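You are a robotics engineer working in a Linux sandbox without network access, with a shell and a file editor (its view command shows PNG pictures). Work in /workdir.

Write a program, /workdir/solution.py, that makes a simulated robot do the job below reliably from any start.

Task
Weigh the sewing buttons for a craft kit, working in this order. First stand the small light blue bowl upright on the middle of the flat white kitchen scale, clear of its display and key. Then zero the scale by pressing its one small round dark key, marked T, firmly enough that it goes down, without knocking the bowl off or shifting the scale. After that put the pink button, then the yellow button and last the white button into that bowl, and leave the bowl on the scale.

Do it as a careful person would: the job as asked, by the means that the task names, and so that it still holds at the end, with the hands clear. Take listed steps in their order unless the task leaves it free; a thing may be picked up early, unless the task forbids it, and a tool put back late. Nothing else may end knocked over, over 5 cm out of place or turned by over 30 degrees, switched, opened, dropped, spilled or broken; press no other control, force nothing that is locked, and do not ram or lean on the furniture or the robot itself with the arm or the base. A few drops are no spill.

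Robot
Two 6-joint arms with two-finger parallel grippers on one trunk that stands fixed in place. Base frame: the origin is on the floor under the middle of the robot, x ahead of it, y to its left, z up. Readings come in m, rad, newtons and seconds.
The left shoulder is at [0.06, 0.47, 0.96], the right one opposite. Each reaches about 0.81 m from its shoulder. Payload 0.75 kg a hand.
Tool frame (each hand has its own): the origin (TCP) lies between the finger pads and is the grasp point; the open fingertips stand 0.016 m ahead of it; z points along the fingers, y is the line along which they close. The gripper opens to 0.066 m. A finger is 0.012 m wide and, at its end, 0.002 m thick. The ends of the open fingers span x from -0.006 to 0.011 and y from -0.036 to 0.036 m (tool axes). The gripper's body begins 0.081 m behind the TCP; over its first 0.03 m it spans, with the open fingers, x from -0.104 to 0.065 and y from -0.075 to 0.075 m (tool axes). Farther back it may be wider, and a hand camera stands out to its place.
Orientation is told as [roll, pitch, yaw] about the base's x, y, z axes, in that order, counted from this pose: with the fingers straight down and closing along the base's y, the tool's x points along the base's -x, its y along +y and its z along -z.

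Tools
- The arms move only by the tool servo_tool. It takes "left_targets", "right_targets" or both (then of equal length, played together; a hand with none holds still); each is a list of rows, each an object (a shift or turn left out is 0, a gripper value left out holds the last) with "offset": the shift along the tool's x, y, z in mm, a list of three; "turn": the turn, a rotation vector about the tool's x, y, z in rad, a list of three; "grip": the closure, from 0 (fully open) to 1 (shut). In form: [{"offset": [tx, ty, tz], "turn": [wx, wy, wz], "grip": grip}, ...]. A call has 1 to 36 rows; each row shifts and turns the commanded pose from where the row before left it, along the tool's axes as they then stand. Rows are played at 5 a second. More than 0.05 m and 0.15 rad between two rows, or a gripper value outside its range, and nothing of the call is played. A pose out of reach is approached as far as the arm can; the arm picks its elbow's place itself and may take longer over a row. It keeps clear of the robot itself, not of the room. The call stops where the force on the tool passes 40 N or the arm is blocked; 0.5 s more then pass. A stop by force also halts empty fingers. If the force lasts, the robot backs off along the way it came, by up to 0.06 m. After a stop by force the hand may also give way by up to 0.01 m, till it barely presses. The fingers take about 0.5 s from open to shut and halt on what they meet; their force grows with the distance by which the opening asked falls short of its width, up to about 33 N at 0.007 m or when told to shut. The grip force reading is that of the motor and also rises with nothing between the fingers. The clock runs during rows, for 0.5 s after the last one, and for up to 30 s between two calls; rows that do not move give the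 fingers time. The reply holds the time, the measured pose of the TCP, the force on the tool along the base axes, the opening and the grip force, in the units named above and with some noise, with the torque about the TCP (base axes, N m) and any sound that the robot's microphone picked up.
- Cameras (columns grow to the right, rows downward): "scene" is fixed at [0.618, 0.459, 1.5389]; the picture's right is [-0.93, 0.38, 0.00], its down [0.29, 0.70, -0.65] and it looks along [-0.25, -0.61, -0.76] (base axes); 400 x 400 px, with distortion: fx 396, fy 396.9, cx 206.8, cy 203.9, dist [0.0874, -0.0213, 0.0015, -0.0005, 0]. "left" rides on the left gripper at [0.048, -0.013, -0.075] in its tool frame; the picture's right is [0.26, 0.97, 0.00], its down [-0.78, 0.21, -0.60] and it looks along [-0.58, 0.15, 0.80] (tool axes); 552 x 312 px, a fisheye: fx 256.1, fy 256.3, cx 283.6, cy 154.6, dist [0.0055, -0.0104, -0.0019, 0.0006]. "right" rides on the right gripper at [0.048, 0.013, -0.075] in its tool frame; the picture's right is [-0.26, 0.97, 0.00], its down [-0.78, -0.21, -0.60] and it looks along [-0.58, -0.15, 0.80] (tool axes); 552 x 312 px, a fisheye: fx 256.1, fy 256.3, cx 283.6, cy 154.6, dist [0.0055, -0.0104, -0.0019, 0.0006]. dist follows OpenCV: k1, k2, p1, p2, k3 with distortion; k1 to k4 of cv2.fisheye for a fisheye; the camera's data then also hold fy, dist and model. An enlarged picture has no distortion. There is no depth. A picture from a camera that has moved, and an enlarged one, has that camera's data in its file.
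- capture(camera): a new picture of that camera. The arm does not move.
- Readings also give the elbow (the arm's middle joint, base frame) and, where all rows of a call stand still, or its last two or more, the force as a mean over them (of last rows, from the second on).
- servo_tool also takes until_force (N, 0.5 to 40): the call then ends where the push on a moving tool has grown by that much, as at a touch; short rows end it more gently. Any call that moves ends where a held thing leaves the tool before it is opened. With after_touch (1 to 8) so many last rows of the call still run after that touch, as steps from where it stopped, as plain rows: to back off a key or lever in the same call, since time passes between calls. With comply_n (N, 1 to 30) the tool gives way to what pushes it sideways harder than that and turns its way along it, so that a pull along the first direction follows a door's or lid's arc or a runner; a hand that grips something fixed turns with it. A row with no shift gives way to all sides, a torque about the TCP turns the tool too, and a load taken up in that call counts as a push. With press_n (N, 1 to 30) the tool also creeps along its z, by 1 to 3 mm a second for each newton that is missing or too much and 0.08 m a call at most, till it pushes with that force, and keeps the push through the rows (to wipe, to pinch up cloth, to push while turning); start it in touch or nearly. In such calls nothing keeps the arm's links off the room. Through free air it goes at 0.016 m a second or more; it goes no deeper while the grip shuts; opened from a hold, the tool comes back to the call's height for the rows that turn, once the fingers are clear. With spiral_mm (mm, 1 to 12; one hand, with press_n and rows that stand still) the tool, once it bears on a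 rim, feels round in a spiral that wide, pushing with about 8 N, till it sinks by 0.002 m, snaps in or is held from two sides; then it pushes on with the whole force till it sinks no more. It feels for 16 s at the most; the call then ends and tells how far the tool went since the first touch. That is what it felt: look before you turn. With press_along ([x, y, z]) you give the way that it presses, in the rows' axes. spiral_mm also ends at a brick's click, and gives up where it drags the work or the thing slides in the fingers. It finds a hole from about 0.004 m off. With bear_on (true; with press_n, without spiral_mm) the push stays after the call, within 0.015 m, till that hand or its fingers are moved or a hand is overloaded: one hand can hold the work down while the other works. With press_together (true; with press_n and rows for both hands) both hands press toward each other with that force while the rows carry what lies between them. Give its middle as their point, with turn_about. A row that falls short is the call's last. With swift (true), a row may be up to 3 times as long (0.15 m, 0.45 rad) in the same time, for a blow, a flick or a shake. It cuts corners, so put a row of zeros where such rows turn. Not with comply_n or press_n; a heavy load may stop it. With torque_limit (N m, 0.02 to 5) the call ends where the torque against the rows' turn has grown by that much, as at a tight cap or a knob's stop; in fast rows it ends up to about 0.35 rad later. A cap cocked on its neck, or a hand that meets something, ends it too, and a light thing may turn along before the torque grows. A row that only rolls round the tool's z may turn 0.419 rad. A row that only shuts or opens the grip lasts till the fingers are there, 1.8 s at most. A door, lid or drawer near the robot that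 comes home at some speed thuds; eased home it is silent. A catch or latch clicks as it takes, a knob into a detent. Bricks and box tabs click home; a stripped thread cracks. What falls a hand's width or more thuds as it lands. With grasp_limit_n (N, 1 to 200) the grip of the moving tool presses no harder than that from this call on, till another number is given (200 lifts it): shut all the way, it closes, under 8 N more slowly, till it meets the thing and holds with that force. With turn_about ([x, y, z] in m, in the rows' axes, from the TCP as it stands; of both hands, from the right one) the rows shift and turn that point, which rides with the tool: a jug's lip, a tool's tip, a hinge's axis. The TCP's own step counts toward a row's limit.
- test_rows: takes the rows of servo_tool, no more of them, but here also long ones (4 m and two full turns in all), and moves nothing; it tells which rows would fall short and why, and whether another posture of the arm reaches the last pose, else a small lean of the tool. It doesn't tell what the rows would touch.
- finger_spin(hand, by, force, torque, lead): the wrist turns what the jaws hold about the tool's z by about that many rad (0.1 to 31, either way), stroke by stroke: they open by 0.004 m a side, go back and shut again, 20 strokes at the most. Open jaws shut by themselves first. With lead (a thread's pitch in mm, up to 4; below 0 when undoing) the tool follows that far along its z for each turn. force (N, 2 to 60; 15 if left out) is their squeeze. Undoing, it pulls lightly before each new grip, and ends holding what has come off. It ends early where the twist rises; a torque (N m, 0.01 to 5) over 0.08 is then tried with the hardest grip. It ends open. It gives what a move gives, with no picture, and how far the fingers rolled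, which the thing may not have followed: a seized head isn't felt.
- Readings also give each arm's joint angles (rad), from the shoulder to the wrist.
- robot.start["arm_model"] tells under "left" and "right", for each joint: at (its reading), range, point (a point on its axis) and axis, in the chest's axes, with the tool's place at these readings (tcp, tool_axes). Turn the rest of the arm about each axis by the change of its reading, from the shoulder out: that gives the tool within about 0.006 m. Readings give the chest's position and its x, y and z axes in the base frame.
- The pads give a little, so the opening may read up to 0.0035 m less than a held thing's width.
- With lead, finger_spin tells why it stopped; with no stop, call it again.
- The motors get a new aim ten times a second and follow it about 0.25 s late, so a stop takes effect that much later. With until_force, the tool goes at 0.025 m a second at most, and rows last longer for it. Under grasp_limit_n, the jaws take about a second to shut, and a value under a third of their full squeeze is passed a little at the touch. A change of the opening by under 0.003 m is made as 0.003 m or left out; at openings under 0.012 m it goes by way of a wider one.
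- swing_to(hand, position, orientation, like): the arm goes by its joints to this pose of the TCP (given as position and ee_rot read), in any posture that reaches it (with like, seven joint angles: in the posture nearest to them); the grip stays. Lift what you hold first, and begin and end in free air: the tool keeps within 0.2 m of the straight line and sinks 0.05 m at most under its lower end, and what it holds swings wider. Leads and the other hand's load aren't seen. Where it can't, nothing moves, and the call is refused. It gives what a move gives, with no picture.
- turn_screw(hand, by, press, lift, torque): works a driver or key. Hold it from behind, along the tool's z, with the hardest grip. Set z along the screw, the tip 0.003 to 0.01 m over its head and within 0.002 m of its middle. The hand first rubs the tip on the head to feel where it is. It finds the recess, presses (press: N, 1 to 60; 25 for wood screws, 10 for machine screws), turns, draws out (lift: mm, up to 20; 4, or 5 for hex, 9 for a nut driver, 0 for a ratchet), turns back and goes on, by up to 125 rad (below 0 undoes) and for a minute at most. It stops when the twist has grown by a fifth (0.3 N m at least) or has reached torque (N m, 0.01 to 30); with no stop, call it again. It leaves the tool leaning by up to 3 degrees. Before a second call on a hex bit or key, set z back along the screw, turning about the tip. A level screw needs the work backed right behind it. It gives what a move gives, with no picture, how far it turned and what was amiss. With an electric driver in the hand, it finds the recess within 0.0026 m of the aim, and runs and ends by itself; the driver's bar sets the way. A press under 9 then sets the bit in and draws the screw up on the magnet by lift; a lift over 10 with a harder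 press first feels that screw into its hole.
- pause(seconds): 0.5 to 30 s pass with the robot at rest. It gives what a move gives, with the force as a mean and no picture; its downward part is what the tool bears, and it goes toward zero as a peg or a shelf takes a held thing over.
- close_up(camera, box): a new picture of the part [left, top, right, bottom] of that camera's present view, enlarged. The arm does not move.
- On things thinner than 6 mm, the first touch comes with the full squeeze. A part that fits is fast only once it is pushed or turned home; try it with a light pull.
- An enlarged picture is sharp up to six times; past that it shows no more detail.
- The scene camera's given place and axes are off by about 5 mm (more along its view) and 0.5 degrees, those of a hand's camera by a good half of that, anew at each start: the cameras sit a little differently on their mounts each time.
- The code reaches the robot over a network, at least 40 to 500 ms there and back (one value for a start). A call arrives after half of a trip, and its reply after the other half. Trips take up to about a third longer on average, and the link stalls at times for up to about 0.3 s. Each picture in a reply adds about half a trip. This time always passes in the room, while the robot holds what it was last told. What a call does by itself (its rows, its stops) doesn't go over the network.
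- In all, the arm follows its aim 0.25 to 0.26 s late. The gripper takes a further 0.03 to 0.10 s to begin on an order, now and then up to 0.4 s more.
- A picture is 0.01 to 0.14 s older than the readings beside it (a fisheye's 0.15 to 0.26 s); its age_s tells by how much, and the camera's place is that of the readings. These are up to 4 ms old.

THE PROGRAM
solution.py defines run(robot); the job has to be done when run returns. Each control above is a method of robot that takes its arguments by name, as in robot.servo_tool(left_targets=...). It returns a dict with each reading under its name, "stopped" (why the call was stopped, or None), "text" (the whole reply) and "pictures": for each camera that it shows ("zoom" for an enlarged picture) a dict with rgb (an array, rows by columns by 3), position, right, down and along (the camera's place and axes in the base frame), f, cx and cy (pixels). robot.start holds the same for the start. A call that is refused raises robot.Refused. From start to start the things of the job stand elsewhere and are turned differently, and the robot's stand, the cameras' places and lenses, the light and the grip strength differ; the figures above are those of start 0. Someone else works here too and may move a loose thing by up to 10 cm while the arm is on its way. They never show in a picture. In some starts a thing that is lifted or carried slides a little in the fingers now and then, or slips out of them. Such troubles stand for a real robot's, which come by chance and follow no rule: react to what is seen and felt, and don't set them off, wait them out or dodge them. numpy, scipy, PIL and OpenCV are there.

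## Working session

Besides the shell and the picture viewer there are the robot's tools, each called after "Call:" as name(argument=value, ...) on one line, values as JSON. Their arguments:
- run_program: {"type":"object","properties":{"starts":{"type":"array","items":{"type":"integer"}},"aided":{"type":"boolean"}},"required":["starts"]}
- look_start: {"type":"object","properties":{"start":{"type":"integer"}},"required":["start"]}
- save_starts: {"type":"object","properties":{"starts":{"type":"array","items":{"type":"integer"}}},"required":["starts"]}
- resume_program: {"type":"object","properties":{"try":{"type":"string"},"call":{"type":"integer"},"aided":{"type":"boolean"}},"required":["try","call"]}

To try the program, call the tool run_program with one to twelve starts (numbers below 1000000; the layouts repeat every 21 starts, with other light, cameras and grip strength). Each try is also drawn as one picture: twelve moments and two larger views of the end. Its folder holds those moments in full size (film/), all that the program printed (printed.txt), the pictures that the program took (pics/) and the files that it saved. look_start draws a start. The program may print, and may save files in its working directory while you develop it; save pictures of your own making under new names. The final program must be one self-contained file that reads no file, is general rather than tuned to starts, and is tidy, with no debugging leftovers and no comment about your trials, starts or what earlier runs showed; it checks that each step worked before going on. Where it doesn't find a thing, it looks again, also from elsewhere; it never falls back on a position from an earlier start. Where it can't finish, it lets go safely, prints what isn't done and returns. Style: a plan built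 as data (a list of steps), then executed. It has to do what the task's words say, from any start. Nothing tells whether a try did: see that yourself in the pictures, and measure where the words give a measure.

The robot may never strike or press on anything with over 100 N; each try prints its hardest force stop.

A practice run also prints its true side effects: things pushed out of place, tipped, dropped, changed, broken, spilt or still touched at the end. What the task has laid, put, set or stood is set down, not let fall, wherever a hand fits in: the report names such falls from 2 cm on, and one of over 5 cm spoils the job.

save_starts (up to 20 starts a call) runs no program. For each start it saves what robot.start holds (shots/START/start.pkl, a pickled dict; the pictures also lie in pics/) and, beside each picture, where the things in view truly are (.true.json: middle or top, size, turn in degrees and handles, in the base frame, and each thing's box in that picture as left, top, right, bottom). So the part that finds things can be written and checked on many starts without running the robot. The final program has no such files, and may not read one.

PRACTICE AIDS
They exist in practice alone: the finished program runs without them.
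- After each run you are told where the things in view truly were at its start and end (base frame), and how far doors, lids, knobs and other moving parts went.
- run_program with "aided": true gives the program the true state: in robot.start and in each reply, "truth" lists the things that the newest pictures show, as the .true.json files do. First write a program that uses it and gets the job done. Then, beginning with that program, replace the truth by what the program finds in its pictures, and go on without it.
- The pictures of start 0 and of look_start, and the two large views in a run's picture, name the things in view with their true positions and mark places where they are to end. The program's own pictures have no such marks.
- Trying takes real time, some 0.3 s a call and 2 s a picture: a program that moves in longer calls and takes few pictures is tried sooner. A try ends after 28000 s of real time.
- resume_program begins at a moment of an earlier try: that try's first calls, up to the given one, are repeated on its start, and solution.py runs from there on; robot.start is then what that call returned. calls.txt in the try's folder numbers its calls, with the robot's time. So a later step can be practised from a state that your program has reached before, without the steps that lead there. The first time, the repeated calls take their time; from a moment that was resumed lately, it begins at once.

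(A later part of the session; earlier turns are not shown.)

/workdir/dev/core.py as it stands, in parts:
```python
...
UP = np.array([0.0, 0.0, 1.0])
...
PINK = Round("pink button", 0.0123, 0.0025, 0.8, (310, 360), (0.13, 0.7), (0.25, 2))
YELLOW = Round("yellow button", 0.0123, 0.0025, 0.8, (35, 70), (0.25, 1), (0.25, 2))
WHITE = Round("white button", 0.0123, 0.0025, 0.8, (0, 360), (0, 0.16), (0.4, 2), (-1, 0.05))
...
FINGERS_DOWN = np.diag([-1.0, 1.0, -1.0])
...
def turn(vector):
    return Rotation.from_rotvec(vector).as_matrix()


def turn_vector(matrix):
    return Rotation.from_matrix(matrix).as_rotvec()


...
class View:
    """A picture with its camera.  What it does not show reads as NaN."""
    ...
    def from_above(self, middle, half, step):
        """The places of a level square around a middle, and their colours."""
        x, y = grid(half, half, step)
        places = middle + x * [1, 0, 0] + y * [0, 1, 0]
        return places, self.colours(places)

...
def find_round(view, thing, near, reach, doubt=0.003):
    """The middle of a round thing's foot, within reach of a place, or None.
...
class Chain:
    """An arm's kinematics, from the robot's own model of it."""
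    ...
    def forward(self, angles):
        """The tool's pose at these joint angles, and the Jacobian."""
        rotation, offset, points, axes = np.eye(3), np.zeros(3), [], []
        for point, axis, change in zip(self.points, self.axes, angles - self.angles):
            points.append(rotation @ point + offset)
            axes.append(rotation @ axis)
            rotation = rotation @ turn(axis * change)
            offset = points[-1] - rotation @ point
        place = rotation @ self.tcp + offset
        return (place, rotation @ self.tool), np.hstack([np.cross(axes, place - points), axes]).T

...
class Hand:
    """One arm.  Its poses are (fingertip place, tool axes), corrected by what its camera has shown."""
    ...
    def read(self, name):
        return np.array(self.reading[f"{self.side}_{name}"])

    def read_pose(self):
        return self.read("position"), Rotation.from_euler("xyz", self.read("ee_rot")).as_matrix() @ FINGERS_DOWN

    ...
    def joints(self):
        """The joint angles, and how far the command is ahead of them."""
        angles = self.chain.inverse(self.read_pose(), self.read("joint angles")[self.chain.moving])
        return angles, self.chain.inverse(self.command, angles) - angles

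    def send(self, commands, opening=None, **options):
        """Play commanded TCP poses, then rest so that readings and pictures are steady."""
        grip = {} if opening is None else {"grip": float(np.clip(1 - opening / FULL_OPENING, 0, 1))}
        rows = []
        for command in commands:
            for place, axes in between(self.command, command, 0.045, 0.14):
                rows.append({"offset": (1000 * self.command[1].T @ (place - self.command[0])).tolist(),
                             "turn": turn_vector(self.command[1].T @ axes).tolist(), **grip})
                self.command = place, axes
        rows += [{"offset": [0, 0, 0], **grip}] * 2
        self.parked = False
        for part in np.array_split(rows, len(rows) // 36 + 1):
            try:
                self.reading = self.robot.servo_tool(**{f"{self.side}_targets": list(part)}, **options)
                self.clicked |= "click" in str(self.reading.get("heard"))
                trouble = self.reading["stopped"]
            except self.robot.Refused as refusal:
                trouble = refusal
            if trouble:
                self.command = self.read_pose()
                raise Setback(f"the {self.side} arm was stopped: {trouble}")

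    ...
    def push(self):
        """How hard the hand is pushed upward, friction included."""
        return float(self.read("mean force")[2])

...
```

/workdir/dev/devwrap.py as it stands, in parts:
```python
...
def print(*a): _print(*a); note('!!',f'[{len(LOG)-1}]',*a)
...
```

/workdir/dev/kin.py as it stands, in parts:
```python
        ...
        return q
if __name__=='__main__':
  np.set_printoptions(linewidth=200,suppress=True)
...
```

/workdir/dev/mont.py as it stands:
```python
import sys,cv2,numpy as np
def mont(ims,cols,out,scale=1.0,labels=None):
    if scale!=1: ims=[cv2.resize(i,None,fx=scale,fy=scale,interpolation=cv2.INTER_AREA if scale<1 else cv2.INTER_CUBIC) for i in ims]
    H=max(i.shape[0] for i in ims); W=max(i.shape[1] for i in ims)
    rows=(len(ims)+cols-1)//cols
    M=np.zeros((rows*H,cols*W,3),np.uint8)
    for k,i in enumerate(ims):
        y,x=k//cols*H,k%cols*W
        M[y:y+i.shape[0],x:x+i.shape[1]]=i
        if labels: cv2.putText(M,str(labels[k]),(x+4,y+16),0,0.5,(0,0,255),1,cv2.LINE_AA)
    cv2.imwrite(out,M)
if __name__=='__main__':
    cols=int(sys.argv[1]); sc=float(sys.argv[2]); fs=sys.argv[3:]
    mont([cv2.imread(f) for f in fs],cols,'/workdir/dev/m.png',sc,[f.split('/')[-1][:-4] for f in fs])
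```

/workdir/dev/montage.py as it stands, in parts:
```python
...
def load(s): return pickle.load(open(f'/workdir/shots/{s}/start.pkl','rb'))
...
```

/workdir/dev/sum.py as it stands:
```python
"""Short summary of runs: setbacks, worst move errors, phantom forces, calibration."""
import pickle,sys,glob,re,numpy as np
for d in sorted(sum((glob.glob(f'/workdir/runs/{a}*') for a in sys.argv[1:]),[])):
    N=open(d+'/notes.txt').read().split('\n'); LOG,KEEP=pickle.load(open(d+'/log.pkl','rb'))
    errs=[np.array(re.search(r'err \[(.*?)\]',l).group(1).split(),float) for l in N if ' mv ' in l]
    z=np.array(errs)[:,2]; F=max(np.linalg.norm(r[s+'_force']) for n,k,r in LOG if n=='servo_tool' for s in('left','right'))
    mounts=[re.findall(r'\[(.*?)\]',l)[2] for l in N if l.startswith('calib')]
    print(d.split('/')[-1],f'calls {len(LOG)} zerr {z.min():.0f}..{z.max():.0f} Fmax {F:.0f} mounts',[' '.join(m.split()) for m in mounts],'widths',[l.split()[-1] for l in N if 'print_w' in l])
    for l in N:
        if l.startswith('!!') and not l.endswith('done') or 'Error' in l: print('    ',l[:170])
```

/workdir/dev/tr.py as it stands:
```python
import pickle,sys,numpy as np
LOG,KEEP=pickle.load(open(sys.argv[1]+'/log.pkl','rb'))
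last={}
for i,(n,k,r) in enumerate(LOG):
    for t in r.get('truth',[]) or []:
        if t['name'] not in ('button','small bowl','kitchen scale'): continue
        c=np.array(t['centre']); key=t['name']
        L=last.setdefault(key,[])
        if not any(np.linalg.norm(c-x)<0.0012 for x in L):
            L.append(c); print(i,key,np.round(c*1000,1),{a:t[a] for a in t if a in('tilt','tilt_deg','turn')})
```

Call:
run_program(starts=[3,5,6,7,8,9], aided=true)

```text
start 3: the program ran to its end; ended at 338 s after 222 calls; force stops 0; side effects: none; picture: runs/011_start3/film.png
truly, at the start (base frame, m): small bowl middle [0.642, -0.195, 0.783], turned -142.0 degrees; kitchen scale pan top [0.529, 0.034, 0.778], turned -45.0 degrees; kitchen scale tare button middle [0.494, -0.078, 0.779], slid to -0.0 (shut 0.0, open 0.002); button middle [0.441, 0.281, 0.762], turned -152.0 degrees; button middle [0.404, 0.1, 0.762], turned 119.0 degrees; button middle [0.353, 0.042, 0.762], turned -94.0 degrees; kitchen scale middle [0.516, 0.021, 0.769], turned -45.0 degrees; light green florist tape middle [0.53, 0.318, 0.766], turned -45.0 degrees; crepe leaf middle [0.654, 0.23, 0.762], its own corners [[0.63, 0.192, 0.763], [0.686, 0.24, 0.764], [0.667, 0.261, 0.763], [0.614, 0.21, 0.763]], 100% lying open; florist wire middle [0.612, 0.322, 0.761]; florist wire middle [0.626, 0.307, 0.761]; florist wire middle [0.641, 0.292, 0.761]; crepe leaf middle [0.689, 0.194, 0.762], its own corners [[0.669, 0.154, 0.763], [0.721, 0.207, 0.764], [0.7, 0.227, 0.763], [0.651, 0.171, 0.763]], 100% lying open; crepe petal middle [0.718, 0.12, 0.761], its own corners [[0.709, 0.093, 0.762], [0.742, 0.117, 0.762], [0.72, 0.144, 0.762], [0.69, 0.117, 0.761]],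 100% lying open
truly, at the end (base frame, m): small bowl middle [0.53, 0.034, 0.801], turned -130.0 degrees; kitchen scale pan top [0.529, 0.034, 0.778], turned -45.0 degrees; kitchen scale tare button middle [0.494, -0.078, 0.779], slid to -0.0 (shut 0.0, open 0.002); button middle [0.54, 0.029, 0.787], turned -168.0 degrees; button middle [0.518, 0.041, 0.787], turned 125.0 degrees; button middle [0.52, 0.039, 0.791], turned -90.0 degrees; light green florist tape middle [0.53, 0.318, 0.766], turned -45.0 degrees; gift note middle [0.622, 0.41, 0.761], its own corners [[0.61, 0.359, 0.76], [0.674, 0.422, 0.76], [0.635, 0.461, 0.76], [0.571, 0.398, 0.76]], 100% lying open; florist wire middle [0.612, 0.322, 0.761]; florist wire middle [0.626, 0.307, 0.761]; florist wire middle [0.641, 0.292, 0.761]
truly, parts that move: kitchen scale tare button slides from 0 (shut) to 2 (open) mm: -0 at the start, -0 to 2 on the way, -0 at the end
done

start 5: the program ran to its end; ended at 297 s after 170 calls; force stops 0; side effects: none; picture: runs/011_start5/film.png
truly, at the start (base frame, m): small bowl middle [0.673, -0.228, 0.783], turned -96.0 degrees; kitchen scale pan top [0.529, 0.034, 0.778], turned -45.0 degrees; kitchen scale tare button middle [0.494, -0.078, 0.779], slid to -0.0 (shut 0.0, open 0.002); button middle [0.456, 0.23, 0.762], turned -123.0 degrees; button middle [0.374, 0.134, 0.762], turned -92.0 degrees; button middle [0.315, 0.089, 0.762], turned -40.0 degrees; kitchen scale middle [0.516, 0.021, 0.769], turned -45.0 degrees; light green florist tape middle [0.53, 0.318, 0.766], turned -45.0 degrees; crepe leaf middle [0.654, 0.23, 0.762], its own corners [[0.63, 0.192, 0.763], [0.686, 0.24, 0.764], [0.667, 0.261, 0.763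], [0.614, 0.211, 0.763]], 100% lying open; florist wire middle [0.611, 0.322, 0.761]; florist wire middle [0.626, 0.307, 0.761]; florist wire middle [0.641, 0.292, 0.761]; crepe leaf middle [0.689, 0.195, 0.762], its own corners [[0.669, 0.155, 0.763], [0.721, 0.208, 0.764], [0.7, 0.227, 0.763], [0.651, 0.172, 0.763]], 100% lying open; crepe petal middle [0.718, 0.12, 0.761], its own corners [[0.709, 0.093, 0.762], [0.742, 0.117, 0.762], [0.72, 0.144, 0.762], [0.69, 0.117, 0.761]], 100% lying open
truly, at the end (base frame, m): small bowl middle [0.529, 0.037, 0.801], turned -69.0 degrees; kitchen scale pan top [0.529, 0.034, 0.778], turned -45.0 degrees; kitchen scale tare button middle [0.494, -0.078, 0.779], slid to -0.0 (shut 0.0, open 0.002); button middle [0.542, 0.027, 0.787], turned -133.0 degrees; button middle [0.541, 0.031, 0.791], turned -83.0 degrees; button middle [0.546, 0.024, 0.795], turned -27.0 degrees; light green florist tape middle [0.53, 0.318, 0.766], turned -45.0 degrees; gift note middle [0.622, 0.41, 0.761], its own corners [[0.61, 0.359, 0.76], [0.673, 0.423, 0.76], [0.634, 0.462, 0.76], [0.571, 0.398, 0.76]], 100% lying open; florist wire middle [0.611, 0.322, 0.761]; florist wire middle [0.626, 0.307, 0.761]; florist wire middle [0.641, 0.292, 0.761]
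truly, parts that move: kitchen scale tare button slides from 0 (shut) to 2 (open) mm: -0 at the start, -0 to 2 on the way, -0 at the end
put the yellow button into the bowl: the yellow button has been moved
done

start 6: the program ran to its end; ended at 373 s after 234 calls; force stops 0; side effects: none; picture: runs/011_start6/film.png
truly, at the start (base frame, m): small bowl middle [0.653, -0.186, 0.783], turned -178.0 degrees; kitchen scale pan top [0.529, 0.034, 0.778], turned -45.0 degrees; kitchen scale tare button middle [0.494, -0.078, 0.779], slid to -0.0 (shut 0.0, open 0.002); button middle [0.483, 0.272, 0.762], turned -49.0 degrees; button middle [0.488, 0.167, 0.762], turned 58.0 degrees; button middle [0.286, 0.104, 0.762], turned -28.0 degrees; kitchen scale middle [0.516, 0.021, 0.769], turned -45.0 degrees; light green florist tape middle [0.53, 0.318, 0.766], turned -45.0 degrees; crepe leaf middle [0.654, 0.23, 0.762], its own corners [[0.63, 0.192, 0.763], [0.686, 0.24, 0.764], [0.667, 0.261, 0.763], [0.614, 0.21, 0.763]], 100% lying open; florist wire middle [0.612, 0.322, 0.761]; florist wire middle [0.626, 0.307, 0.761]
truly, at the end (base frame, m): small bowl middle [0.53, 0.036, 0.801], turned -146.0 degrees; kitchen scale pan top [0.529, 0.034, 0.778], turned -45.0 degrees; kitchen scale tare button middle [0.494, -0.078, 0.779], slid to -0.0 (shut 0.0, open 0.002); button middle [0.542, 0.033, 0.787], turned -68.0 degrees; button middle [0.52, 0.048, 0.787], turned 44.0 degrees; button middle [0.542, 0.026, 0.791], turned -16.0 degrees; light green florist tape middle [0.53, 0.318, 0.766], turned -45.0 degrees; florist wire middle [0.612, 0.322, 0.761]; florist wire middle [0.626, 0.307, 0.761]; florist wire middle [0.641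, 0.292, 0.761]
truly, parts that move: kitchen scale tare button slides from 0 (shut) to 2 (open) mm: -0 at the start, -0 to 2 on the way, -0 at the end
put the yellow button into the bowl: the yellow button does not show in the bowl
done

start 7: the program ran to its end; ended at 390 s after 241 calls; force stops 0; side effects: none; picture: runs/011_start7/film.png
truly, at the start (base frame, m): small bowl middle [0.6, -0.229, 0.783], turned 139.0 degrees; kitchen scale pan top [0.529, -0.037, 0.778], turned -45.0 degrees; kitchen scale tare button middle [0.494, -0.149, 0.779], slid to -0.0 (shut 0.0, open 0.002); button middle [0.484, 0.097, 0.762], turned 59.0 degrees; button middle [0.409, 0.134, 0.762], turned -58.0 degrees; button middle [0.356, 0.095, 0.762], turned 3.0 degrees; light green florist tape middle [0.53, 0.247, 0.766], turned -45.0 degrees; kitchen scale middle [0.516, -0.049, 0.769], turned -45.0 degrees; florist wire middle [0.612, 0.251, 0.761]; florist wire middle [0.626, 0.236, 0.761]; crepe leaf middle [0.654, 0.159, 0.762], its own corners [[0.63, 0.121, 0.763], [0.686, 0.169, 0.764], [0.667, 0.19, 0.763], [0.614, 0.14, 0.763]], 100% lying open; florist wire middle [0.641, 0.221, 0.761]; crepe leaf middle [0.689, 0.124, 0.762], its own corners [[0.669, 0.084, 0.763], [0.721, 0.137, 0.764], [0.7, 0.156, 0.763], [0.651, 0.101, 0.763]], 100% lying open; gift note middle [0.622, 0.339, 0.761], its own corners [[0.61, 0.288, 0.76], [0.674, 0.352, 0.76], [0.635, 0.391, 0.76], [0.571, 0.327, 0.76]], 100% lying open
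truly, at the end (base frame, m): small bowl middle [0.53, -0.036, 0.801], turned 177.0 degrees; kitchen scale pan top [0.529, -0.037, 0.778], turned -45.0 degrees; kitchen scale tare button middle [0.494, -0.149, 0.779], slid to -0.0 (shut 0.0, open 0.002); button middle [0.543, -0.028, 0.787], turned 24.0 degrees; button middle [0.541, -0.045, 0.79], turned -64.0 degrees; button middle [0.548, -0.058, 0.796], turned 7.0 degrees; light green florist tape middle [0.53, 0.247, 0.766], turned -45.0 degrees; gift note middle [0.622, 0.339, 0.761], its own corners [[0.61, 0.288, 0.76], [0.674, 0.352, 0.76], [0.635, 0.391, 0.76], [0.571, 0.327, 0.76]], 100% lying open; florist wire middle [0.612, 0.251, 0.761]; florist wire middle [0.626, 0.236, 0.761]
truly, parts that move: kitchen scale tare button slides from 0 (shut) to 2 (open) mm: -0 at the start, -0 to 2 on the way, -0 at the end
put the pink button into the bowl: the pink button does not show in the bowl
put the pink button into the bowl: the bowl does not stand on the middle of the scale
done

start 8: the program ran to its end; ended at 1104 s after 523 calls; force stops 0; side effects: none; picture: runs/011_start8/film.png
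truly, at the start (base frame, m): small bowl middle [0.654, -0.156, 0.783], turned -65.0 degrees; kitchen scale pan top [0.529, -0.037, 0.778], turned -45.0 degrees; kitchen scale tare button middle [0.494, -0.149, 0.779], slid to -0.0 (shut 0.0, open 0.002); button middle [0.477, 0.187, 0.762], turned -31.0 degrees; button middle [0.398, 0.093, 0.762], turned -12.0 degrees; button middle [0.393, 0.044, 0.762], turned -79.0 degrees; kitchen scale middle [0.516, -0.049, 0.769], turned -45.0 degrees; light green florist tape middle [0.53, 0.247, 0.766], turned -45.0 degrees; florist wire middle [0.612, 0.251, 0.761]; florist wire middle [0.626, 0.236, 0.761]; crepe leaf middle [0.654, 0.159, 0.762], its own corners [[0.63, 0.121, 0.763], [0.686, 0.169, 0.764], [0.667, 0.19, 0.763], [0.614, 0.14, 0.763]], 100% lying open; florist wire middle [0.641, 0.221, 0.761]; crepe leaf middle [0.689, 0.124, 0.762], its own corners [[0.669, 0.084, 0.763], [0.721, 0.137, 0.764], [0.7, 0.156, 0.763], [0.651, 0.101, 0.763]], 100% lying open; gift note middle [0.622, 0.339, 0.761], its own corners [[0.61, 0.288, 0.76], [0.674, 0.352, 0.76], [0.635, 0.391, 0.76], [0.571, 0.327, 0.76]], 100% lying open
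truly, at the end (base frame, m): small bowl middle [0.533, -0.031, 0.801], turned -52.0 degrees; kitchen scale pan top [0.529, -0.037, 0.778], turned -45.0 degrees; kitchen scale tare button middle [0.494, -0.149, 0.779], slid to -0.0 (shut 0.0, open 0.002); button middle [0.542, -0.043, 0.787], turned -42.0 degrees; button middle [0.527, -0.035, 0.79], turned 30.0 degrees; button middle [0.543, -0.051, 0.801], turned -43.0 degrees; gift note middle [0.622, 0.339, 0.761], its own corners [[0.61, 0.288, 0.76], [0.674, 0.352, 0.76], [0.635, 0.391, 0.76], [0.571, 0.327, 0.76]], 100% lying open; light green florist tape middle [0.53, 0.247, 0.766], turned -45.0 degrees; florist wire middle [0.612, 0.251, 0.761]; florist wire middle [0.626, 0.236, 0.761]
truly, parts that move: kitchen scale tare button slides from 0 (shut) to 2 (open) mm: -0 at the start, -0 to 2 on the way, -0 at the end
put the white button into the bowl: the white button does not show in the bowl
put the white button into the bowl: the white button is not to be seen
put the white button into the bowl: the white button is not to be seen
put the white button into the bowl: the white button is not to be seen
put the white button into the bowl: the white button is not to be seen
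put the white button into the bowl: the white button is not where it was
put the white button into the bowl: the white button is not to be seen
put the white button into the bowl: the white button is not to be seen
not done: put the white button into the bowl; leave the bowl on the scale

start 9: the program ran to its end; ended at 300 s after 190 calls; force stops 0; side effects: none; picture: runs/011_start9/film.png
truly, at the start (base frame, m): small bowl middle [0.67, -0.21, 0.783], turned 96.0 degrees; kitchen scale pan top [0.529, 0.034, 0.778], turned -45.0 degrees; kitchen scale tare button middle [0.494, -0.078, 0.779], slid to -0.0 (shut 0.0, open 0.002); button middle [0.513, 0.192, 0.762], turned -156.0 degrees; button middle [0.391, 0.21, 0.762], turned -82.0 degrees; button middle [0.358, 0.132, 0.762], turned 170.0 degrees; kitchen scale middle [0.516, 0.021, 0.769], turned -45.0 degrees
truly, at the end (base frame, m): small bowl middle [0.528, 0.036, 0.801], turned 123.0 degrees; kitchen scale pan top [0.529, 0.034, 0.778], turned -45.0 degrees; kitchen scale tare button middle [0.494, -0.078, 0.779], slid to -0.0 (shut 0.0, open 0.002); button middle [0.519, 0.045, 0.787], turned -160.0 degrees; button middle [0.538, 0.026, 0.787], turned -90.0 degrees; button middle [0.541, 0.027, 0.791], turned 170.0 degrees; light green florist tape middle [0.53, 0.318, 0.766], turned -45.0 degrees; gift note middle [0.622, 0.41, 0.761], its own corners [[0.61, 0.359, 0.76], [0.673, 0.423, 0.76], [0.634, 0.462, 0.76], [0.571, 0.398, 0.76]], 100% lying open; florist wire middle [0.611, 0.322, 0.761]; florist wire middle [0.626, 0.307, 0.761]; florist wire middle [0.641, 0.292, 0.761]
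truly, parts that move: kitchen scale tare button slides from 0 (shut) to 2 (open) mm: -0 at the start, -0 to 2 on the way, -0 at the end
done
```

```bash
cd /workdir; python3 dev/sum.py 011 | grep -v "not to be seen"; grep -B14 -A14 -m1 '!!' runs/011_start7/notes.txt | cut -c1-150; python3 dev/tr.py runs/011_start7 | awk '$1>60 && $1<125' | cut -c1-60 | paste - - 
```

```text
011_start3 calls 223 zerr -30..26 Fmax 32 mounts ['-0.2 0.1 2.6', '-0. -0.7 2.1'] widths ['29.1']
011_start5 calls 171 zerr -20..10 Fmax 35 mounts ['1.9 0.7 -1.1', '1.3 1.6 1.6'] widths ['28.8']
     !! [111] put the yellow button into the bowl: the yellow button has been moved
011_start6 calls 235 zerr -24..12 Fmax 33 mounts ['-1.6 -1.1 3.1', '-3.8 -0.8 5.1'] widths ['29.4']
     !! [156] put the yellow button into the bowl: the yellow button does not show in the bowl
011_start7 calls 242 zerr -12..11 Fmax 36 mounts ['-2. -1.1 2.1', '0.5 -0.6 -3.9'] widths ['29.4']
     !! [102] put the pink button into the bowl: the pink button does not show in the bowl
     !! [139] put the pink button into the bowl: the bowl does not stand on the middle of the scale
011_start8 calls 524 zerr -22..12 Fmax 34 mounts ['-0.8 1.4 3.6', '-1.4 -1.1 4.1'] widths ['29.4']
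     !! [190] put the white button into the bowl: the white button does not show in the bowl
     !! [419] put the white button into the bowl: the white button is not where it was
     !! [523] not done: put the white button into the bowl; leave the bowl on the scale
011_start9 calls 191 zerr -28..21 Fmax 36 mounts ['-2.3 -0.2 3.6', '4.3 -1.9 -1.1'] widths ['29.1']
  [89] find pink button near [484.   94.9 761.6] 20.0 -> [-2.7  1.4  0.5]
  [90] grip 0.0 -> 23.6 gf 14.0 F 9.2
  [91] mv l [477.2  20.9 841. ] err [ 2.  -0.7 -0.5] [-0.1  0.2  0.1] F -6.0 w 23.6
  [92] mv l [543.  -49.8 804. ] err [-2.4  0.2  0.2] [-0.1 -0.1 -0.1] F 5.2 w 23.6
  [95] lower False tip [540.6 -50.  798.7] F 5.2 5.2@813.3 6.4@813.2 6.4@811.3
  [96] grip 28.6 -> 28.6 gf 0.0 F 0.8
  [97] mv l [541.  -49.9 841. ] err [-1.1 -0.1 -3.2] [ 0.2  0.2 -0.1] F -8.8 w 28.6
  [98] mv l [524.8 -33.5 868. ] err [ 3.8 -3.7  8.6] [-0.9 -1.   0. ] F -2.3 w 28.6
  [99] mv l [476.5   4.1 877.4] err [-1.5  4.7 -6.5] [1.1 0.7 0.2] F -2.7 w 65.6
  [100] find bowl near [528.3 -34.  778. ] 130.0 -> [ 77.5 -82.  -10.9]
  [100] find bowl near [528.3 -34.  760. ] 130.0 -> [ 82.2 -87.9 -10.2]
  [101] mv l [513.3 -35.  868. ] err [ 1.6 -3.2  7.2] [-0.7 -0.2  0. ] F 1.3 w 65.6
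  [102] find bowl near [ 610.5 -122.   760. ] 130.0 -> [ 3.3 -0.8 -7.7]
  [102] find pink button near [ 613.8 -122.8  772. ] 35.0 -> None
!! [102] put the pink button into the bowl: the pink button does not show in the bowl
  [103] mv l [514.8 -38.2 875.2] err [-0.3  0.1 -0.4] [0.1 0.1 0. ] F 1.7 w 65.6
  [104] mv l [359.9 520.1 980.1] err [-6.9 -1.2 -2.7] [-0.7  0.  -0.1] F -6.3 w 65.6
== [105] put the pink button into the bowl
  [106] find bowl near [526.9 -36.5 778. ] 50.0 -> None
  [106] find bowl near [526.9 -36.5 760. ] 50.0 -> None
  [106] find bowl near [520.   0. 760.] 420.0 -> [  87.9 -116.6    1. ]
  [107] mv r [ 555.3 -136.3  889.1] err [ 1.6  0.8 -4.1] [-0.7  0.  -0.8] F -2.8 w 66.0
  [108] find bowl near [ 607.9 -116.6  760. ] 130.0 -> [ 8.1 -3.   4.7]
  [109] mv r [ 564.5 -152.   840.6] err [-3.9  2.5 -0.4] [-0.2  0.3  0.7] F 2.0 w 66.0
  [110] find bowl near [ 616.  -119.6  760. ] 130.0 -> [ -4.3   2.2 -11. ]
  [111] grip 40.0 -> 39.1 gf 0.0 F 2.3
  [112] mv r [ 571.3 -143.2  776.6] err [3.3 1.6 0.9] [ 0.2 -0.6  0.2] F 3.7 w 39.1
  [113] mv r [ 571.3 -143.2  776.6] err [-0.7 -1.1 -3.2] [-0.3  0.3 -0.1] F -2.2 w 39.3
  [114] grip 0.0 -> 12.8 gf 24.9 F -0.5
90 button [486.  99. 762.] {'tilt': 0}	91 button [480.  23. 836.] {'tilt': 36}
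92 small bowl [572. -77. 815.] {'tilt': 46}	92 button [541. -47. 801.] {'tilt': 21}
93 small bowl [569. -75. 819.] {'tilt': 55}	93 button [541. -47. 797.] {'tilt': 20}
95 small bowl [568. -73. 820.] {'tilt': 59}	95 button [541. -47. 795.] {'tilt': 20}
96 button [550. -57. 789.] {'tilt': 8}	97 small bowl [ 605. -112.  792.] {'tilt': 29}
97 button [ 612. -116.  772.] {'tilt': 29}	113 small bowl [ 605. -114.  792.] {'tilt': 30}
114 small bowl [ 599. -122.  792.] {'tilt': 26}	114 button [ 603. -130.  772.] {'tilt': 26}
115 small bowl [509. -43. 824.] {'tilt': 25}	115 button [517. -47. 805.] {'tilt': 25}
116 small bowl [509. -37. 824.] {'tilt': 24}	116 button [518. -41. 805.] {'tilt': 24}
120 small bowl [510. -36. 823.] {'tilt': 24}	120 button [518. -40. 804.] {'tilt': 24}
121 small bowl [509. -37. 822.] {'tilt': 24}	122 small bowl [510. -36. 821.] {'tilt': 24}
122 button [518. -40. 802.] {'tilt': 24}	123 button [519. -39. 802.] {'tilt': 24}
```

```bash
cd /workdir; cat > dev/inb.py <<'E'
import pickle,sys,glob,numpy as np,cv2
sys.path.insert(0,'/workdir/dev')
from core import *
from mont import mont
ims=[];lab=[]
T={t.name:t for t in (PINK,YELLOW,WHITE)}
for d in sys.argv[1:]:
    LOG,KEEP=pickle.load(open(d+'/log.pkl','rb'))
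    for k in [k for k in KEEP if k[0]=='inbowl'][:4]:
        _,c,o,ax,g,b,name=k
        v=View(list(LOG[c][2]['pictures'].values())[0],g); v.origin,v.axes=o,ax
        _,col=v.from_above(b+0.013*UP,0.055,0.0006)
        im=(np.clip(np.nan_to_num(col),0,1)*255).astype(np.uint8)[...,::-1].copy()
        r=find_round(v,T[name]._replace(roundness=0.45),b+0.012*UP,0.035)
        ims.append(im); lab.append(f'{d[-2:]} {c} {name[0]} {r is not None}')
mont(ims,6,'/workdir/dev/m.png',1,lab)
E
python3 dev/inb.py runs/011_start{6,7,8}
```

```text
(no output)
```

View /workdir/dev/m.png

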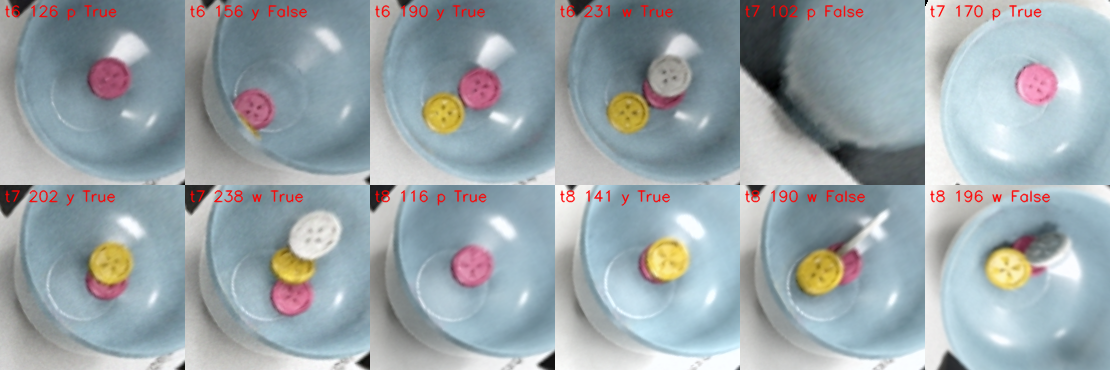

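```bash
cd /workdir; cat > dev/lag.py <<'E'
import pickle,sys,glob,numpy as np
sys.path.insert(0,'/workdir/dev')
from core import *
np.set_printoptions(suppress=True,precision=1,linewidth=220)
def replay(d,side):
    LOG,KEEP=pickle.load(open(d+'/log.pkl','rb'))
    class R: start=LOG[0][2]
    h=Hand(R,side); out=[]
    for i,(n,k,r) in enumerate(LOG):
        if n!='servo_tool' or side+'_targets' not in k: continue
        q0,l0=h.joints(); cmds=[]
        for row in k[side+'_targets']:
            p,A=h.command; h.command=(p+A@np.array(row['offset'])/1000,A@turn(row.get('turn',[0,0,0]))); cmds.append(h.command)
        h.reading=r
        if r['stopped']: h.command=h.read_pose()
        q,l=h.joints(); qr=h.read('joint angles')[h.chain.moving]
        out.append(dict(i=i,q0=q0,q=q,qr=qr,lag=l,lag0=l0,cmds=cmds,pose=h.read_pose(),fk=h.chain.forward(qr)[0],F=h.read('mean force'),T=h.read('torque'),t=r['time_s'],J=h.chain.forward(q)[1]))
    return h,out
if __name__=='__main__':
    h,out=replay(sys.argv[1],sys.argv[2]); a,b=map(int,sys.argv[3:5])
    print('fk err max',np.abs([o['fk'][0]-o['pose'][0] for o in out]).max(0)*1000)
    for o in out:
        if a<=o['i']<=b and (len(o['cmds'])>3 or len(sys.argv)>5): print(o['i'],'q',np.round(o['qr'][1:4]*1000).astype(int),'dq',np.round((o['q']-o['q0'])[:4]*1000).astype(int),'lag',np.round(o['lag']*1000).astype(int),'ik-read',np.round((o['q']-o['qr'])[1:4]*1000).astype(int),'tau',(o['J'].T@np.append(o['F'],o['T']))[:4])
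E
grep -nE "mv l.*err \[ *\S+ +\S+ +-?(1[5-9]|[23][0-9])\." runs/011_start3/notes.txt | cut -c1-110; python3 dev/lag.py runs/011_start3 left 95 150
```

```text
fk err max [0.9 0.8 1.4]
99 q [974 768 -65] dq [  1 -38 -45   8] lag [  0 -42   2  -6  -2  -1] ik-read [-2  2  1] tau [0.  4.2 1.9 0.2]
100 q [853 867 -65] dq [   1 -118   96   -1] lag [  0 -38  11  -5   2  -4] ik-read [ 1 -1  0] tau [ 0.  -1.  -6.2 -0. ]
101 q [812 860 -51] dq [ 15 -44  -4  15] lag [  4 -30 -17  -4  10  -1] ik-read [-2  2  1] tau [-0.2  4.7  2.7 -0.2]
103 q [-171 1983  -24] dq [-912 -981 1119   26] lag [  6 -21 -15 -22  12   8] ik-read [ 0 -1  0] tau [0.2 2.4 2.3 0.3]
106 q [ 496 1456  -63] dq [ 993  666 -526  -37] lag [ 4  8 -5 -4  1 -2] ik-read [-1  0  1] tau [-0.3  1.7  5.4  0.2]
108 q [ 689 1403  -47] dq [-17 194 -53  15] lag [-3  7 11 -4 -1  1] ik-read [0 0 1] tau [ 0.  -3.1 -2.8  0. ]
121 q [ 606 1454  -86] dq [ -55 -181  123  -38] lag [ -6 -30  10  -4  -7   1] ik-read [-1  0  1] tau [ 0.4  0.1 -5.1  0. ]
123 q [993 829 -72] dq [  -2  395 -624    9] lag [-4  9 -7 -1 -2 -3] ik-read [0 1 1] tau [0.  2.8 6.4 0.1]
128 q [969 754 -59] dq [ -1 -33 -73   9] lag [ -3 -48  22  -6 -16  -2] ik-read [ 2 -3 -1] tau [0.1 3.9 1.4 0.2]
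129 q [871 834 -59] dq [  0 -98  82   0] lag [ -3 -43  24  -6 -10  -2] ik-read [ 1 -1 -1] tau [ 0.5 -1.5 -6.6  0.1]
130 q [813 857 -56] dq [ 19 -60  27   5] lag [  2 -37   8  -1  -3  -1] ik-read [-1  3  1] tau [-0.2  2.  -1.3 -0.2]
132 q [-182 1998  -19] dq [-918 -993 1138   35] lag [  8 -18  -6 -22   6  10] ik-read [ 1  0 -1] tau [ 0.2  0.  -3.8  0.2]
136 q [853 827 -59] dq [  879  1034 -1168   -40] lag [ 0  5  0 -8 -1 -3] ik-read [-1  2 -1] tau [-0.5  3.4  6.9  0.1]
138 q [-154 1983  -26] dq [ -889 -1006  1152    33] lag [ 15 -26   2 -23   5  18] ik-read [ 0 -1 -1] tau [ 0.2  0.1 -3.6  0.1]
144 q [ 229 1562  -61] dq [1150  383 -420  -35] lag [  2  13 -12  -2   4  -3] ik-read [0 0 0] tau [-0.3  1.5  5.3  0.2]
146 q [ 550 1377  -49] dq [  -2  319 -183   12] lag [  0  10  -3   4 -12  -6] ik-read [-2  2  0] tau [-0.2  1.8  5.7 -0. ]
148 q [ 724 1323  -40] dq [-17 175 -54   9] lag [-1 15 -1 -1  0  0] ik-read [-1  1  0] tau [ 0.1 -2.9 -2.5  0.1]
```

```bash
cd /workdir; python3 dev/lag.py runs/011_start3 left 106 128 all | cut -c1-130; grep -E "\[(12[0-9]|13[0-9])\] (mv|lower)" runs/011_start3/notes.txt | cut -c1-130
```

```text
fk err max [0.9 0.8 1.4]
106 q [ 496 1456  -63] dq [ 993  666 -526  -37] lag [ 4  8 -5 -4  1 -2] ik-read [-1  0  1] tau [-0.3  1.7  5.4  0.2]
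108 q [ 689 1403  -47] dq [-17 194 -53  15] lag [-3  7 11 -4 -1  1] ik-read [0 0 1] tau [ 0.  -3.1 -2.8  0. ]
110 q [ 754 1340  -47] dq [-15  65 -63   0] lag [-5  8 -6 -4  2 -2] ik-read [0 0 1] tau [0.2 1.6 5.6 0.3]
111 q [ 766 1337  -47] dq [-2 12 -3  0] lag [-5  7 -3 -4 -6 -2] ik-read [0 0 1] tau [0.1 1.4 5.7 0.3]
112 q [ 770 1335  -47] dq [-1  3  0  0] lag [-4  8 -3 -4 -6 -1] ik-read [-1  2  1] tau [0.1 1.  5.  0.3]
113 q [ 771 1335  -47] dq [ 0  1 -1  0] lag [-4 11 -1 -4 -6 -1] ik-read [-1  1  1] tau [0.1 0.  2.9 0.2]
114 q [ 777 1335  -47] dq [0 6 0 0] lag [-4  9 -1 -4 -7 -1] ik-read [-1  1  0] tau [-0.   0.8  4.4  0.2]
115 q [ 780 1333  -47] dq [ 0  4 -2  0] lag [-4  8  2 -4 -9 -1] ik-read [0 1 0] tau [0.1 0.5 3.8 0.2]
116 q [ 784 1333  -47] dq [-1  3  1  0] lag [-4  9  1 -4 -9  0] ik-read [-1  2  0] tau [0.1 0.7 4.  0.3]
117 q [ 785 1333  -47] dq [ 0  3 -3  0] lag [ -4  11   4  -5 -13   0] ik-read [ 0 -1  0] tau [ 0.1 -0.4  3.4  0.2]
118 q [ 785 1332  -47] dq [ 0 -1  2  0] lag [ -4  15   2  -5 -14  -2] ik-read [0 2 0] tau [ 0.1 -3.6  0.2  0.1]
120 q [ 785 1332  -49] dq [ 0  2 -3  0] lag [ -4  14   5  -5 -14  -2] ik-read [ 1 -1  2] tau [ 0.3 -3.5  0.3  0.1]
121 q [ 606 1454  -86] dq [ -55 -181  123  -38] lag [ -6 -30  10  -4  -7   1] ik-read [-1  0  1] tau [ 0.4  0.1 -5.1  0. ]
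122 q [ 597 1454  -82] dq [-4 -8  0  5] lag [ -4 -31   2  -8  -3   4] ik-read [1 0 2] tau [ 0.5  2.4 -1.  -0. ]
123 q [993 829 -72] dq [  -2  395 -624    9] lag [-4  9 -7 -1 -2 -3] ik-read [0 1 1] tau [0.  2.8 6.4 0.1]
124 q [997 829 -70] dq [ 0  3 -2  0] lag [-4  9 -4 -2 -7 -2] ik-read [-2  0 -1] tau [0.2 2.  5.5 0.1]
125 q [1002  822  -70] dq [ 0  7 -6  0] lag [ -4   5   4  -2 -12  -1] ik-read [ 0  0 -1] tau [-0.1  2.5  6.4  0.1]
126 q [1005  822  -70] dq [-1  4 -4  3] lag [ -3   4   8  -5 -12   1] ik-read [ 1 -4  2] tau [0.3 0.2 3.  0.2]
127 q [1005  822  -70] dq [ 0 -2  6 -1] lag [-3  6  3 -4 -2  0] ik-read [-1  2  1] tau [-0.  -0.1  2.5  0.1]
128 q [969 754 -59] dq [ -1 -33 -73   9] lag [ -3 -48  22  -6 -16  -2] ik-read [ 2 -3 -1] tau [0.1 3.9 1.4 0.2]
  [121] mv l [475.2  87.1 841. ] err [-1.6  0.9 -5.4] [ 0.5  0.4 -0.2] F -3.7 w 23.8
  [122] mv l [475.2  87.1 841. ] err [ 0.8  0.5 -0.8] [-0.2  0.   0.1] F -5.6 w 23.8
  [123] mv l [541.9  25.6 804. ] err [-0.6  1.5 -0.7] [0.4 0.1 0.2] F 1.3 w 23.8
  [126] lower False tip [542.5  26.4 798.9] F 1.3 2.5@813.9 2.7@811.6 4.0@810.6
  [128] mv l [543.1  25.7 841. ] err [ 1.4 -1.7 -1.4] [-0.1  0.3  0.1] F -7.2 w 28.6
  [129] mv l [535.7  32.1 868. ] err [ 1.9 -1.1  4.6] [-0.5 -0.5  0. ] F -1.9 w 28.6
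  [130] mv l [484.   62.6 885.4] err [ 1.4  4.1 -1.7] [ 0.4 -0.1  0.2] F -5.3 w 65.5
  [132] mv l [360.  519.9 979.9] err [-2.1 -3.   1.5] [-1.1 -1.  -0. ] F 0.4 w 65.5
  [136] mv l [496.2  91.1 868.7] err [-1.2 -0.8 -0.1] [ 0.7 -0.3  0.3] F -2.6 w 65.5
  [138] mv l [360.  519.9 979.9] err [ 1.4  1.6 -2. ] [-0.8 -0.  -0.2] F -0.2 w 65.5
```

```bash
cd /workdir; cat > dev/held.py <<'E'
import pickle,sys,glob,re,numpy as np
np.set_printoptions(suppress=True,precision=1,linewidth=220)
for d in sorted(sum((glob.glob(f'/workdir/runs/{a}*') for a in sys.argv[1:]),[])):
    N=open(d+'/notes.txt').read().split('\n'); LOG,KEEP=pickle.load(open(d+'/log.pkl','rb')); out=[]
    sc=[k for k in KEEP if k[0]=='scale'][0]
    tr=[t for t in LOG[0][2]['truth'] if t['name']=='kitchen scale']
    off=(np.array(tr[0]['centre'])-sc[1])*[1000,1000,0] if tr else np.zeros(3)
    for l in N:
        m=re.match(r'\s+\[(\d+)\] mv (\w) \[(.*?)\] err \[(.*?)\].* w (\S+)',l)
        if m and 22<float(m.group(5))<24.8:
            tip=np.array(m.group(3).split(),float)+np.array(m.group(4).split(),float)+off
            B=[t for t in LOG[int(m.group(1))][2].get('truth',[]) if t['name']=='button']
            if not B: continue
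            t=min(B,key=lambda t:np.linalg.norm(np.array(t['centre'])*1000-tip)); e=np.array(t['centre'])*1000-tip
            if np.linalg.norm(e)<20 and tip[2]>830: out.append(f"{np.round(e).astype(int)}@{t['tilt']}")
    print(d.split('/')[-1],' '.join(out[:5]))
E
python3 dev/held.py 009 010 011; grep -hE "mv [lr].*err \[ *\S+ +\S+ +-?(1[6-9]|[23][0-9])\." runs/011*/notes.txt | cut -c1-100 | head -14
```

```text
009_start0 [-3  2 -2]@32 [-3  1 -1]@33 [-2  2 -2]@33
009_start1 [ 0  1 -2]@16 [-1  2 -2]@16 [ 0  1 -1]@16
009_start12 
010_start12 [ 4 -6  6]@16 [ 3 -4  4]@13 [ 3 -5  6]@15
010_start2 [-1  2 -2]@18 [-2  2 -2]@19 [-2  2 -2]@21
010_start3 [1 3 0]@18 [ 2  3 -1]@18
010_start4 [-3  0 -1]@31 [-4  2 -1]@32 [-2 -1  1]@32
010_start5 [ 3  2 -1]@19 [ 1  4 -2]@19 [ 5  0 -1]@19
010_start6 [-1  3 -4]@17 [ 0  2 -4]@19 [ 0  1 -4]@19
011_start3 [ 3  2 -1]@22 [ 1  4 -2]@22 [ 1  4 -1]@23 [ 1  4 -1]@23
011_start5 [ 3  2 -2]@22 [ 3  2 -2]@22 [4 0 0]@22
011_start6 [-2  2 -4]@23 [-2  1 -4]@23 [-1  2 -4]@23 [ 0  0 -3]@21
011_start7 [-1  3 -4]@36 [-1  2 -3]@36 [-1  2 -4]@37 [ 1  0 -2]@37 [ 1  0 -2]@38
011_start8 [0 0 1]@38 [0 1 0]@40 [-2  1  0]@38
011_start9 [ 0  3 -3]@20 [-2  3 -4]@21 [ 2  0 -1]@20 [ 2  0 -1]@21
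  [24] mv r [ 587.6 -219.5  868. ] err [ -3.4  -2.7 -25.4] [-1.   1.8  0. ] F -5.2 w 66.1
  [25] mv r [ 640.  -144.3  831.1] err [ 1.2 -0.7 23.3] [ 0.6 -1.2 -0.2] F 1.5 w 66.1
  [47] mv r [490.   -8.4 868. ] err [ -3.7  -4.9 -25.6] [-1.7  1.5 -0. ] F -4.4 w 28.3
  [49] mv r [484.2   1.8 877.4] err [ 1.8  3.4 25.8] [ 1.8 -1.4  0.6] F -3.4 w 66.1
  [70] mv r [504.1 -70.3 826.3] err [ -7.9  -4.6 -29.5] [-2.   2.1 -0. ] F -7.9 w 0.0
  [98] mv l [541.1  17.2 841. ] err [ -2.3   1.7 -20. ] [1.2 1.1 0.3] F -8.4 w 28.8
  [38] mv r [481.5  -8.  868. ] err [ -4.   -0.9 -22.5] [-1.3  1.1  0.2] F -4.3 w 28.1
  [123] mv l [550.   23.9 841. ] err [ -3.    1.4 -18.6] [ 1.   1.3 -0.2] F -7.9 w 28.4
  [168] mv r [495.    4.9 833.9] err [  0.5  -4.  -24.4] [-1.1  1.2 -0.5] F -7.8 w 3.2
  [26] mv r [486.1 -61.4 833.6] err [ -0.8  -7.9 -17. ] [-1.5  1.1 -0.4] F -6.8 w 4.3
  [274] mv r [ 546.2 -127.8  936.2] err [ -5.1   2.7 -22.3] [-0.8  1.7  0.8] F -8.2 w 65.8
  [16] mv r [475.6  -7.3 868. ] err [ -2.9  -3.1 -26.8] [-1.6  1.4  0. ] F -2.2 w 34.1
  [24] mv r [ 602.6 -233.   868. ] err [  1.7   0.5 -20.6] [-0.6  1.1  0. ] F -4.4 w 66.0
  [25] mv r [ 651.  -274.3  838.1] err [-1.  -0.9 21.3] [ 0.2 -0.7  0.4] F 0.2 w 66.0
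```

```bash
cd /workdir; cat > dev/lag2.py <<'E'
import pickle,sys,glob,numpy as np
sys.path.insert(0,'/workdir/dev')
from core import *
np.set_printoptions(suppress=True,precision=1,linewidth=220)
def data(d,side):
    LOG,KEEP=pickle.load(open(d+'/log.pkl','rb'))
    class R: start=LOG[0][2]
    h=Hand.__new__(Hand); h.side=side; h.chain=Chain(R.start,side); h.reading=R.start; h.command=h.read_pose(); first=h.command; out=[]
    for i,(n,k,r) in enumerate(LOG):
        if n=='swing_to' and k['hand']==side:
            h.reading=r; h.command=(np.array(k['position']),Rotation.from_euler('xyz',k['orientation']).as_matrix()@FINGERS_DOWN); continue
        if n!='servo_tool' or side+'_targets' not in k: continue
        q0=h.read('joint angles')[h.chain.moving]
        for row in k[side+'_targets']:
            p,A=h.command; h.command=(p+A@np.array(row['offset'])/1000,A@turn(row.get('turn',[0,0,0])))
        h.reading=r
        if r['stopped']: break
        q=h.read('joint angles')[h.chain.moving]
        out.append((h.command,h.read_pose(),q,q-q0,h.chain.forward(q)[1]))
    return h,first,out
def lags(x,first,out):
    G=turn(x[:3]); L=[]
    for (p,A),(pr,Ar),q,dq,J in out:
        p2=first[0]+x[3:6]+G@(p-first[0]); L.append(np.linalg.solve(J,np.append(p2-pr,turn_vector(G@A@Ar.T))))
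    return np.array(L)
if __name__=='__main__':
  for d in sys.argv[1:]:
    for side in ('left','right'):
        h,first,out=data(d,side); dq=np.array([o[3] for o in out]); big=np.abs(dq)>0.04
        def res(x):
            return ((lags(x,first,out)-np.where(dq>0,x[12:18],x[6:12]))[big])*1000
        f0=least_squares(lambda y:res(np.append(np.zeros(6),y)),np.zeros(12),loss='soft_l1',f_scale=3)
        f=least_squares(res,np.zeros(18),loss='soft_l1',f_scale=3)
        print(d[-9:],side,'rms',f0.fun.std().round(1),'->',f.fun.std().round(1),'G',f.x[:6]*1000,'read rot',np.array(pickle.load(open(d+'/log.pkl','rb'))[0][0][2][side+'_ee_rot'])*1000,'back',np.round(f.x[6:12]*1000),'forth',np.round(f.x[12:]*1000))
E
python3 dev/lag2.py runs/011_start{3,6,7}
```

```text
11_start3 left rms 9.4 -> 8.2 G [-5.6 -9.7 -0.4 -1.4 -3.5  2.7] read rot [11.  7. -2.] back [ 12. -34. -15.  -8.  -5.   9.] forth [ 11.   9.   4. -10.   1.  14.]
11_start3 right rms 10.8 -> 7.0 G [-18.9 -41.1  62.9  16.3  20.1  16.7] read rot [26. 28. -2.] back [ 71. -52. -33.  48.   7.  16.] forth [ 70. -15. -21. -41.  13.  13.]
11_start6 left rms 10.2 -> 8.8 G [ -7.9 -16.7 -21.4  -7.7  -8.1   1.9] read rot [10.  7.  0.] back [ 27. -33.  -9.  -8. -13.   4.] forth [27.  5.  5. -6. -8.  6.]
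11_start6 right rms 11.5 -> 8.2 G [-17.9 -10.5   5.2   0.4   6.1  10.1] read rot [23. 30.  0.] back [ 19. -35. -29.  -2.  10.   4.] forth [ 15.   5. -16.  60.  13.   9.]
11_start7 left rms 10.5 -> 8.8 G [ -2.2   1.7 -58.6 -22.1 -20.8  -1.2] read rot [7. 5. 0.] back [ 79. -31. -15.   3.  -6.  26.] forth [ 71.  21.   3. -25.  -0.   7.]
11_start7 right rms 10.2 -> 9.9 G [ -4.1  -5.  -32.1  12.   -6.7  -2.4] read rot [-5.  5.  2.] back [-19. -18. -13.  -0.  -5.   1.] forth [-28.  17.  -8.  -0.  -4.  -0.]
```

```bash
cd /workdir; cat > /tmp/l3.py <<'E'
import sys; sys.path.insert(0,'/workdir/dev')
from lag2 import *
h,first,out=data('runs/011_start3','left')
x=np.append(turn_vector(FINGERS_DOWN@first[1].T),[0,0,0])
L=lags(x,first,out)
for o,l in list(zip(out,L)):
    if np.abs(o[3]).max()>0.1: print(np.round(o[2][[0,1,2]],1),'dq',np.round(o[3]*100).astype(int),'lag',np.round(l*1000).astype(int))
E
python3 /tmp/l3.py | head -32
```

```text
[-0.2 -0.1  2. ] dq [-109  -48   63    2  -15  -92] lag [  0   5   0  -7 -13   2]
[0.8 0.5 0.9] dq [ 101   67 -111   -4   34    9] lag [  3  -5  21  -1 -25   0]
[0.8 0.9 0.8] dq [ -4  36  -6  -3 -32  -2] lag [  0  -9  24  -1 -27   5]
[-0.1 -0.2  2. ] dq [ -92 -106  120    3   -3   -1] lag [ -3 -22   4  -8 -13   1]
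[0.5 0.2 1.8] dq [ 64  42 -14  -3 -29   4] lag [  4  11  -2 -10 -23   8]
[0.5 0.5 1.8] dq [ -2  22  -4   0 -16  -2] lag [ -1  14  10  -7 -24   8]
[0.8 0.6 1.5] dq [ 28   4 -31  -4 -12   2] lag [  3   7  -5 -10 -20   8]
[0.8 1.  0.8] dq [  0  40 -64   1  23  -3] lag [  1   0   2   0 -16   3]
[0.8 0.9 0.9] dq [  0 -12  10   0   1   0] lag [ -1 -47  25  -3 -15  -1]
[0.8 0.8 0.9] dq [ 2 -4 -1  1 31  0] lag [  3 -42   2  -2  -8   1]
[-0.1 -0.2  2. ] dq [-91 -98 112   3   0  -1] lag [ -3 -25   3 -10  -8   0]
[0.9 0.5 1.5] dq [ 99  67 -53  -4 -13   4] lag [  3   4   1  -2 -14   0]
[0.9 0.7 1.4] dq [ -2  19  -5   2 -14  -3] lag [ -3   6  12  -2 -13   2]
[0.8 0.6 1.5] dq [ -5 -18  12  -4 -32   3] lag [ -7 -33  15  -2 -22   3]
[0.8 1.  0.8] dq [  0  40 -62   1  24  -2] lag [ -5   5  -6   1 -13  -1]
[0.8 1.  0.8] dq [ 0 -4 -7  1 10 -1] lag [ -4 -59  37  -5 -33   0]
[0.8 0.8 0.9] dq [ 2 -6  2  0 30  0] lag [  1 -49  25   2 -21   1]
[-0.1 -0.2  2. ] dq [-92 -99 114   4  -1  -1] lag [ -1 -21  12 -10 -14   1]
[0.8 0.9 0.8] dq [  88  103 -117   -4    7    2] lag [ -1  -2  10  -5 -16  -2]
[-0.1 -0.2  2. ] dq [ -89 -101  116    3   -6   -4] lag [  6 -29  20 -10 -16   9]
[1.  0.2 1.6] dq [115  38 -42  -4   4  10] lag [  3   6  -1  -2 -13   0]
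[1.  0.6 1.4] dq [  0  32 -19   1 -13  -6] lag [  0   6   3   4 -26  -3]
[1.  0.7 1.3] dq [ -2  17  -5   1 -15  -2] lag [ -1  13  -1  -1 -12   2]
[0.8 0.6 1.4] dq [-19 -23  19  -3 -36   5] lag [ -4 -37  23  -8 -28   9]
[0.8 1.  0.9] dq [ -1  39 -57   0  19  -2] lag [ -5  13 -17   2  -3  -4]
[0.8 0.9 0.8] dq [ 0 -5 -5  1 11 -1] lag [ -4 -46   9  -4 -20  -1]
[0.8 0.8 0.9] dq [ 2 -4  0  1 30  0] lag [  0 -28  -5  -4  -7   3]
[-0.1 -0.2  2. ] dq [-92 -99 113   4   8  -2] lag [  1 -21  12 -13 -18   6]
[0.8 0.8 0.8] dq [  93   98 -116   -5   -6    4] lag [  1  -7  19  -4 -20   1]
[0.8 0.8 1.1] dq [  -3   -5   23    6  -24 -163] lag [ -2   4   7  -2 -19   2]
[0.8 0.9 1. ] dq [ 0 10 -1  0 -8  0] lag [ -5   8  -4   0 -24   4]
[0.8 0.8 1.1] dq [  0 -10  11   0   1   1] lag [ -4 -50  25  -5 -27   4]
```

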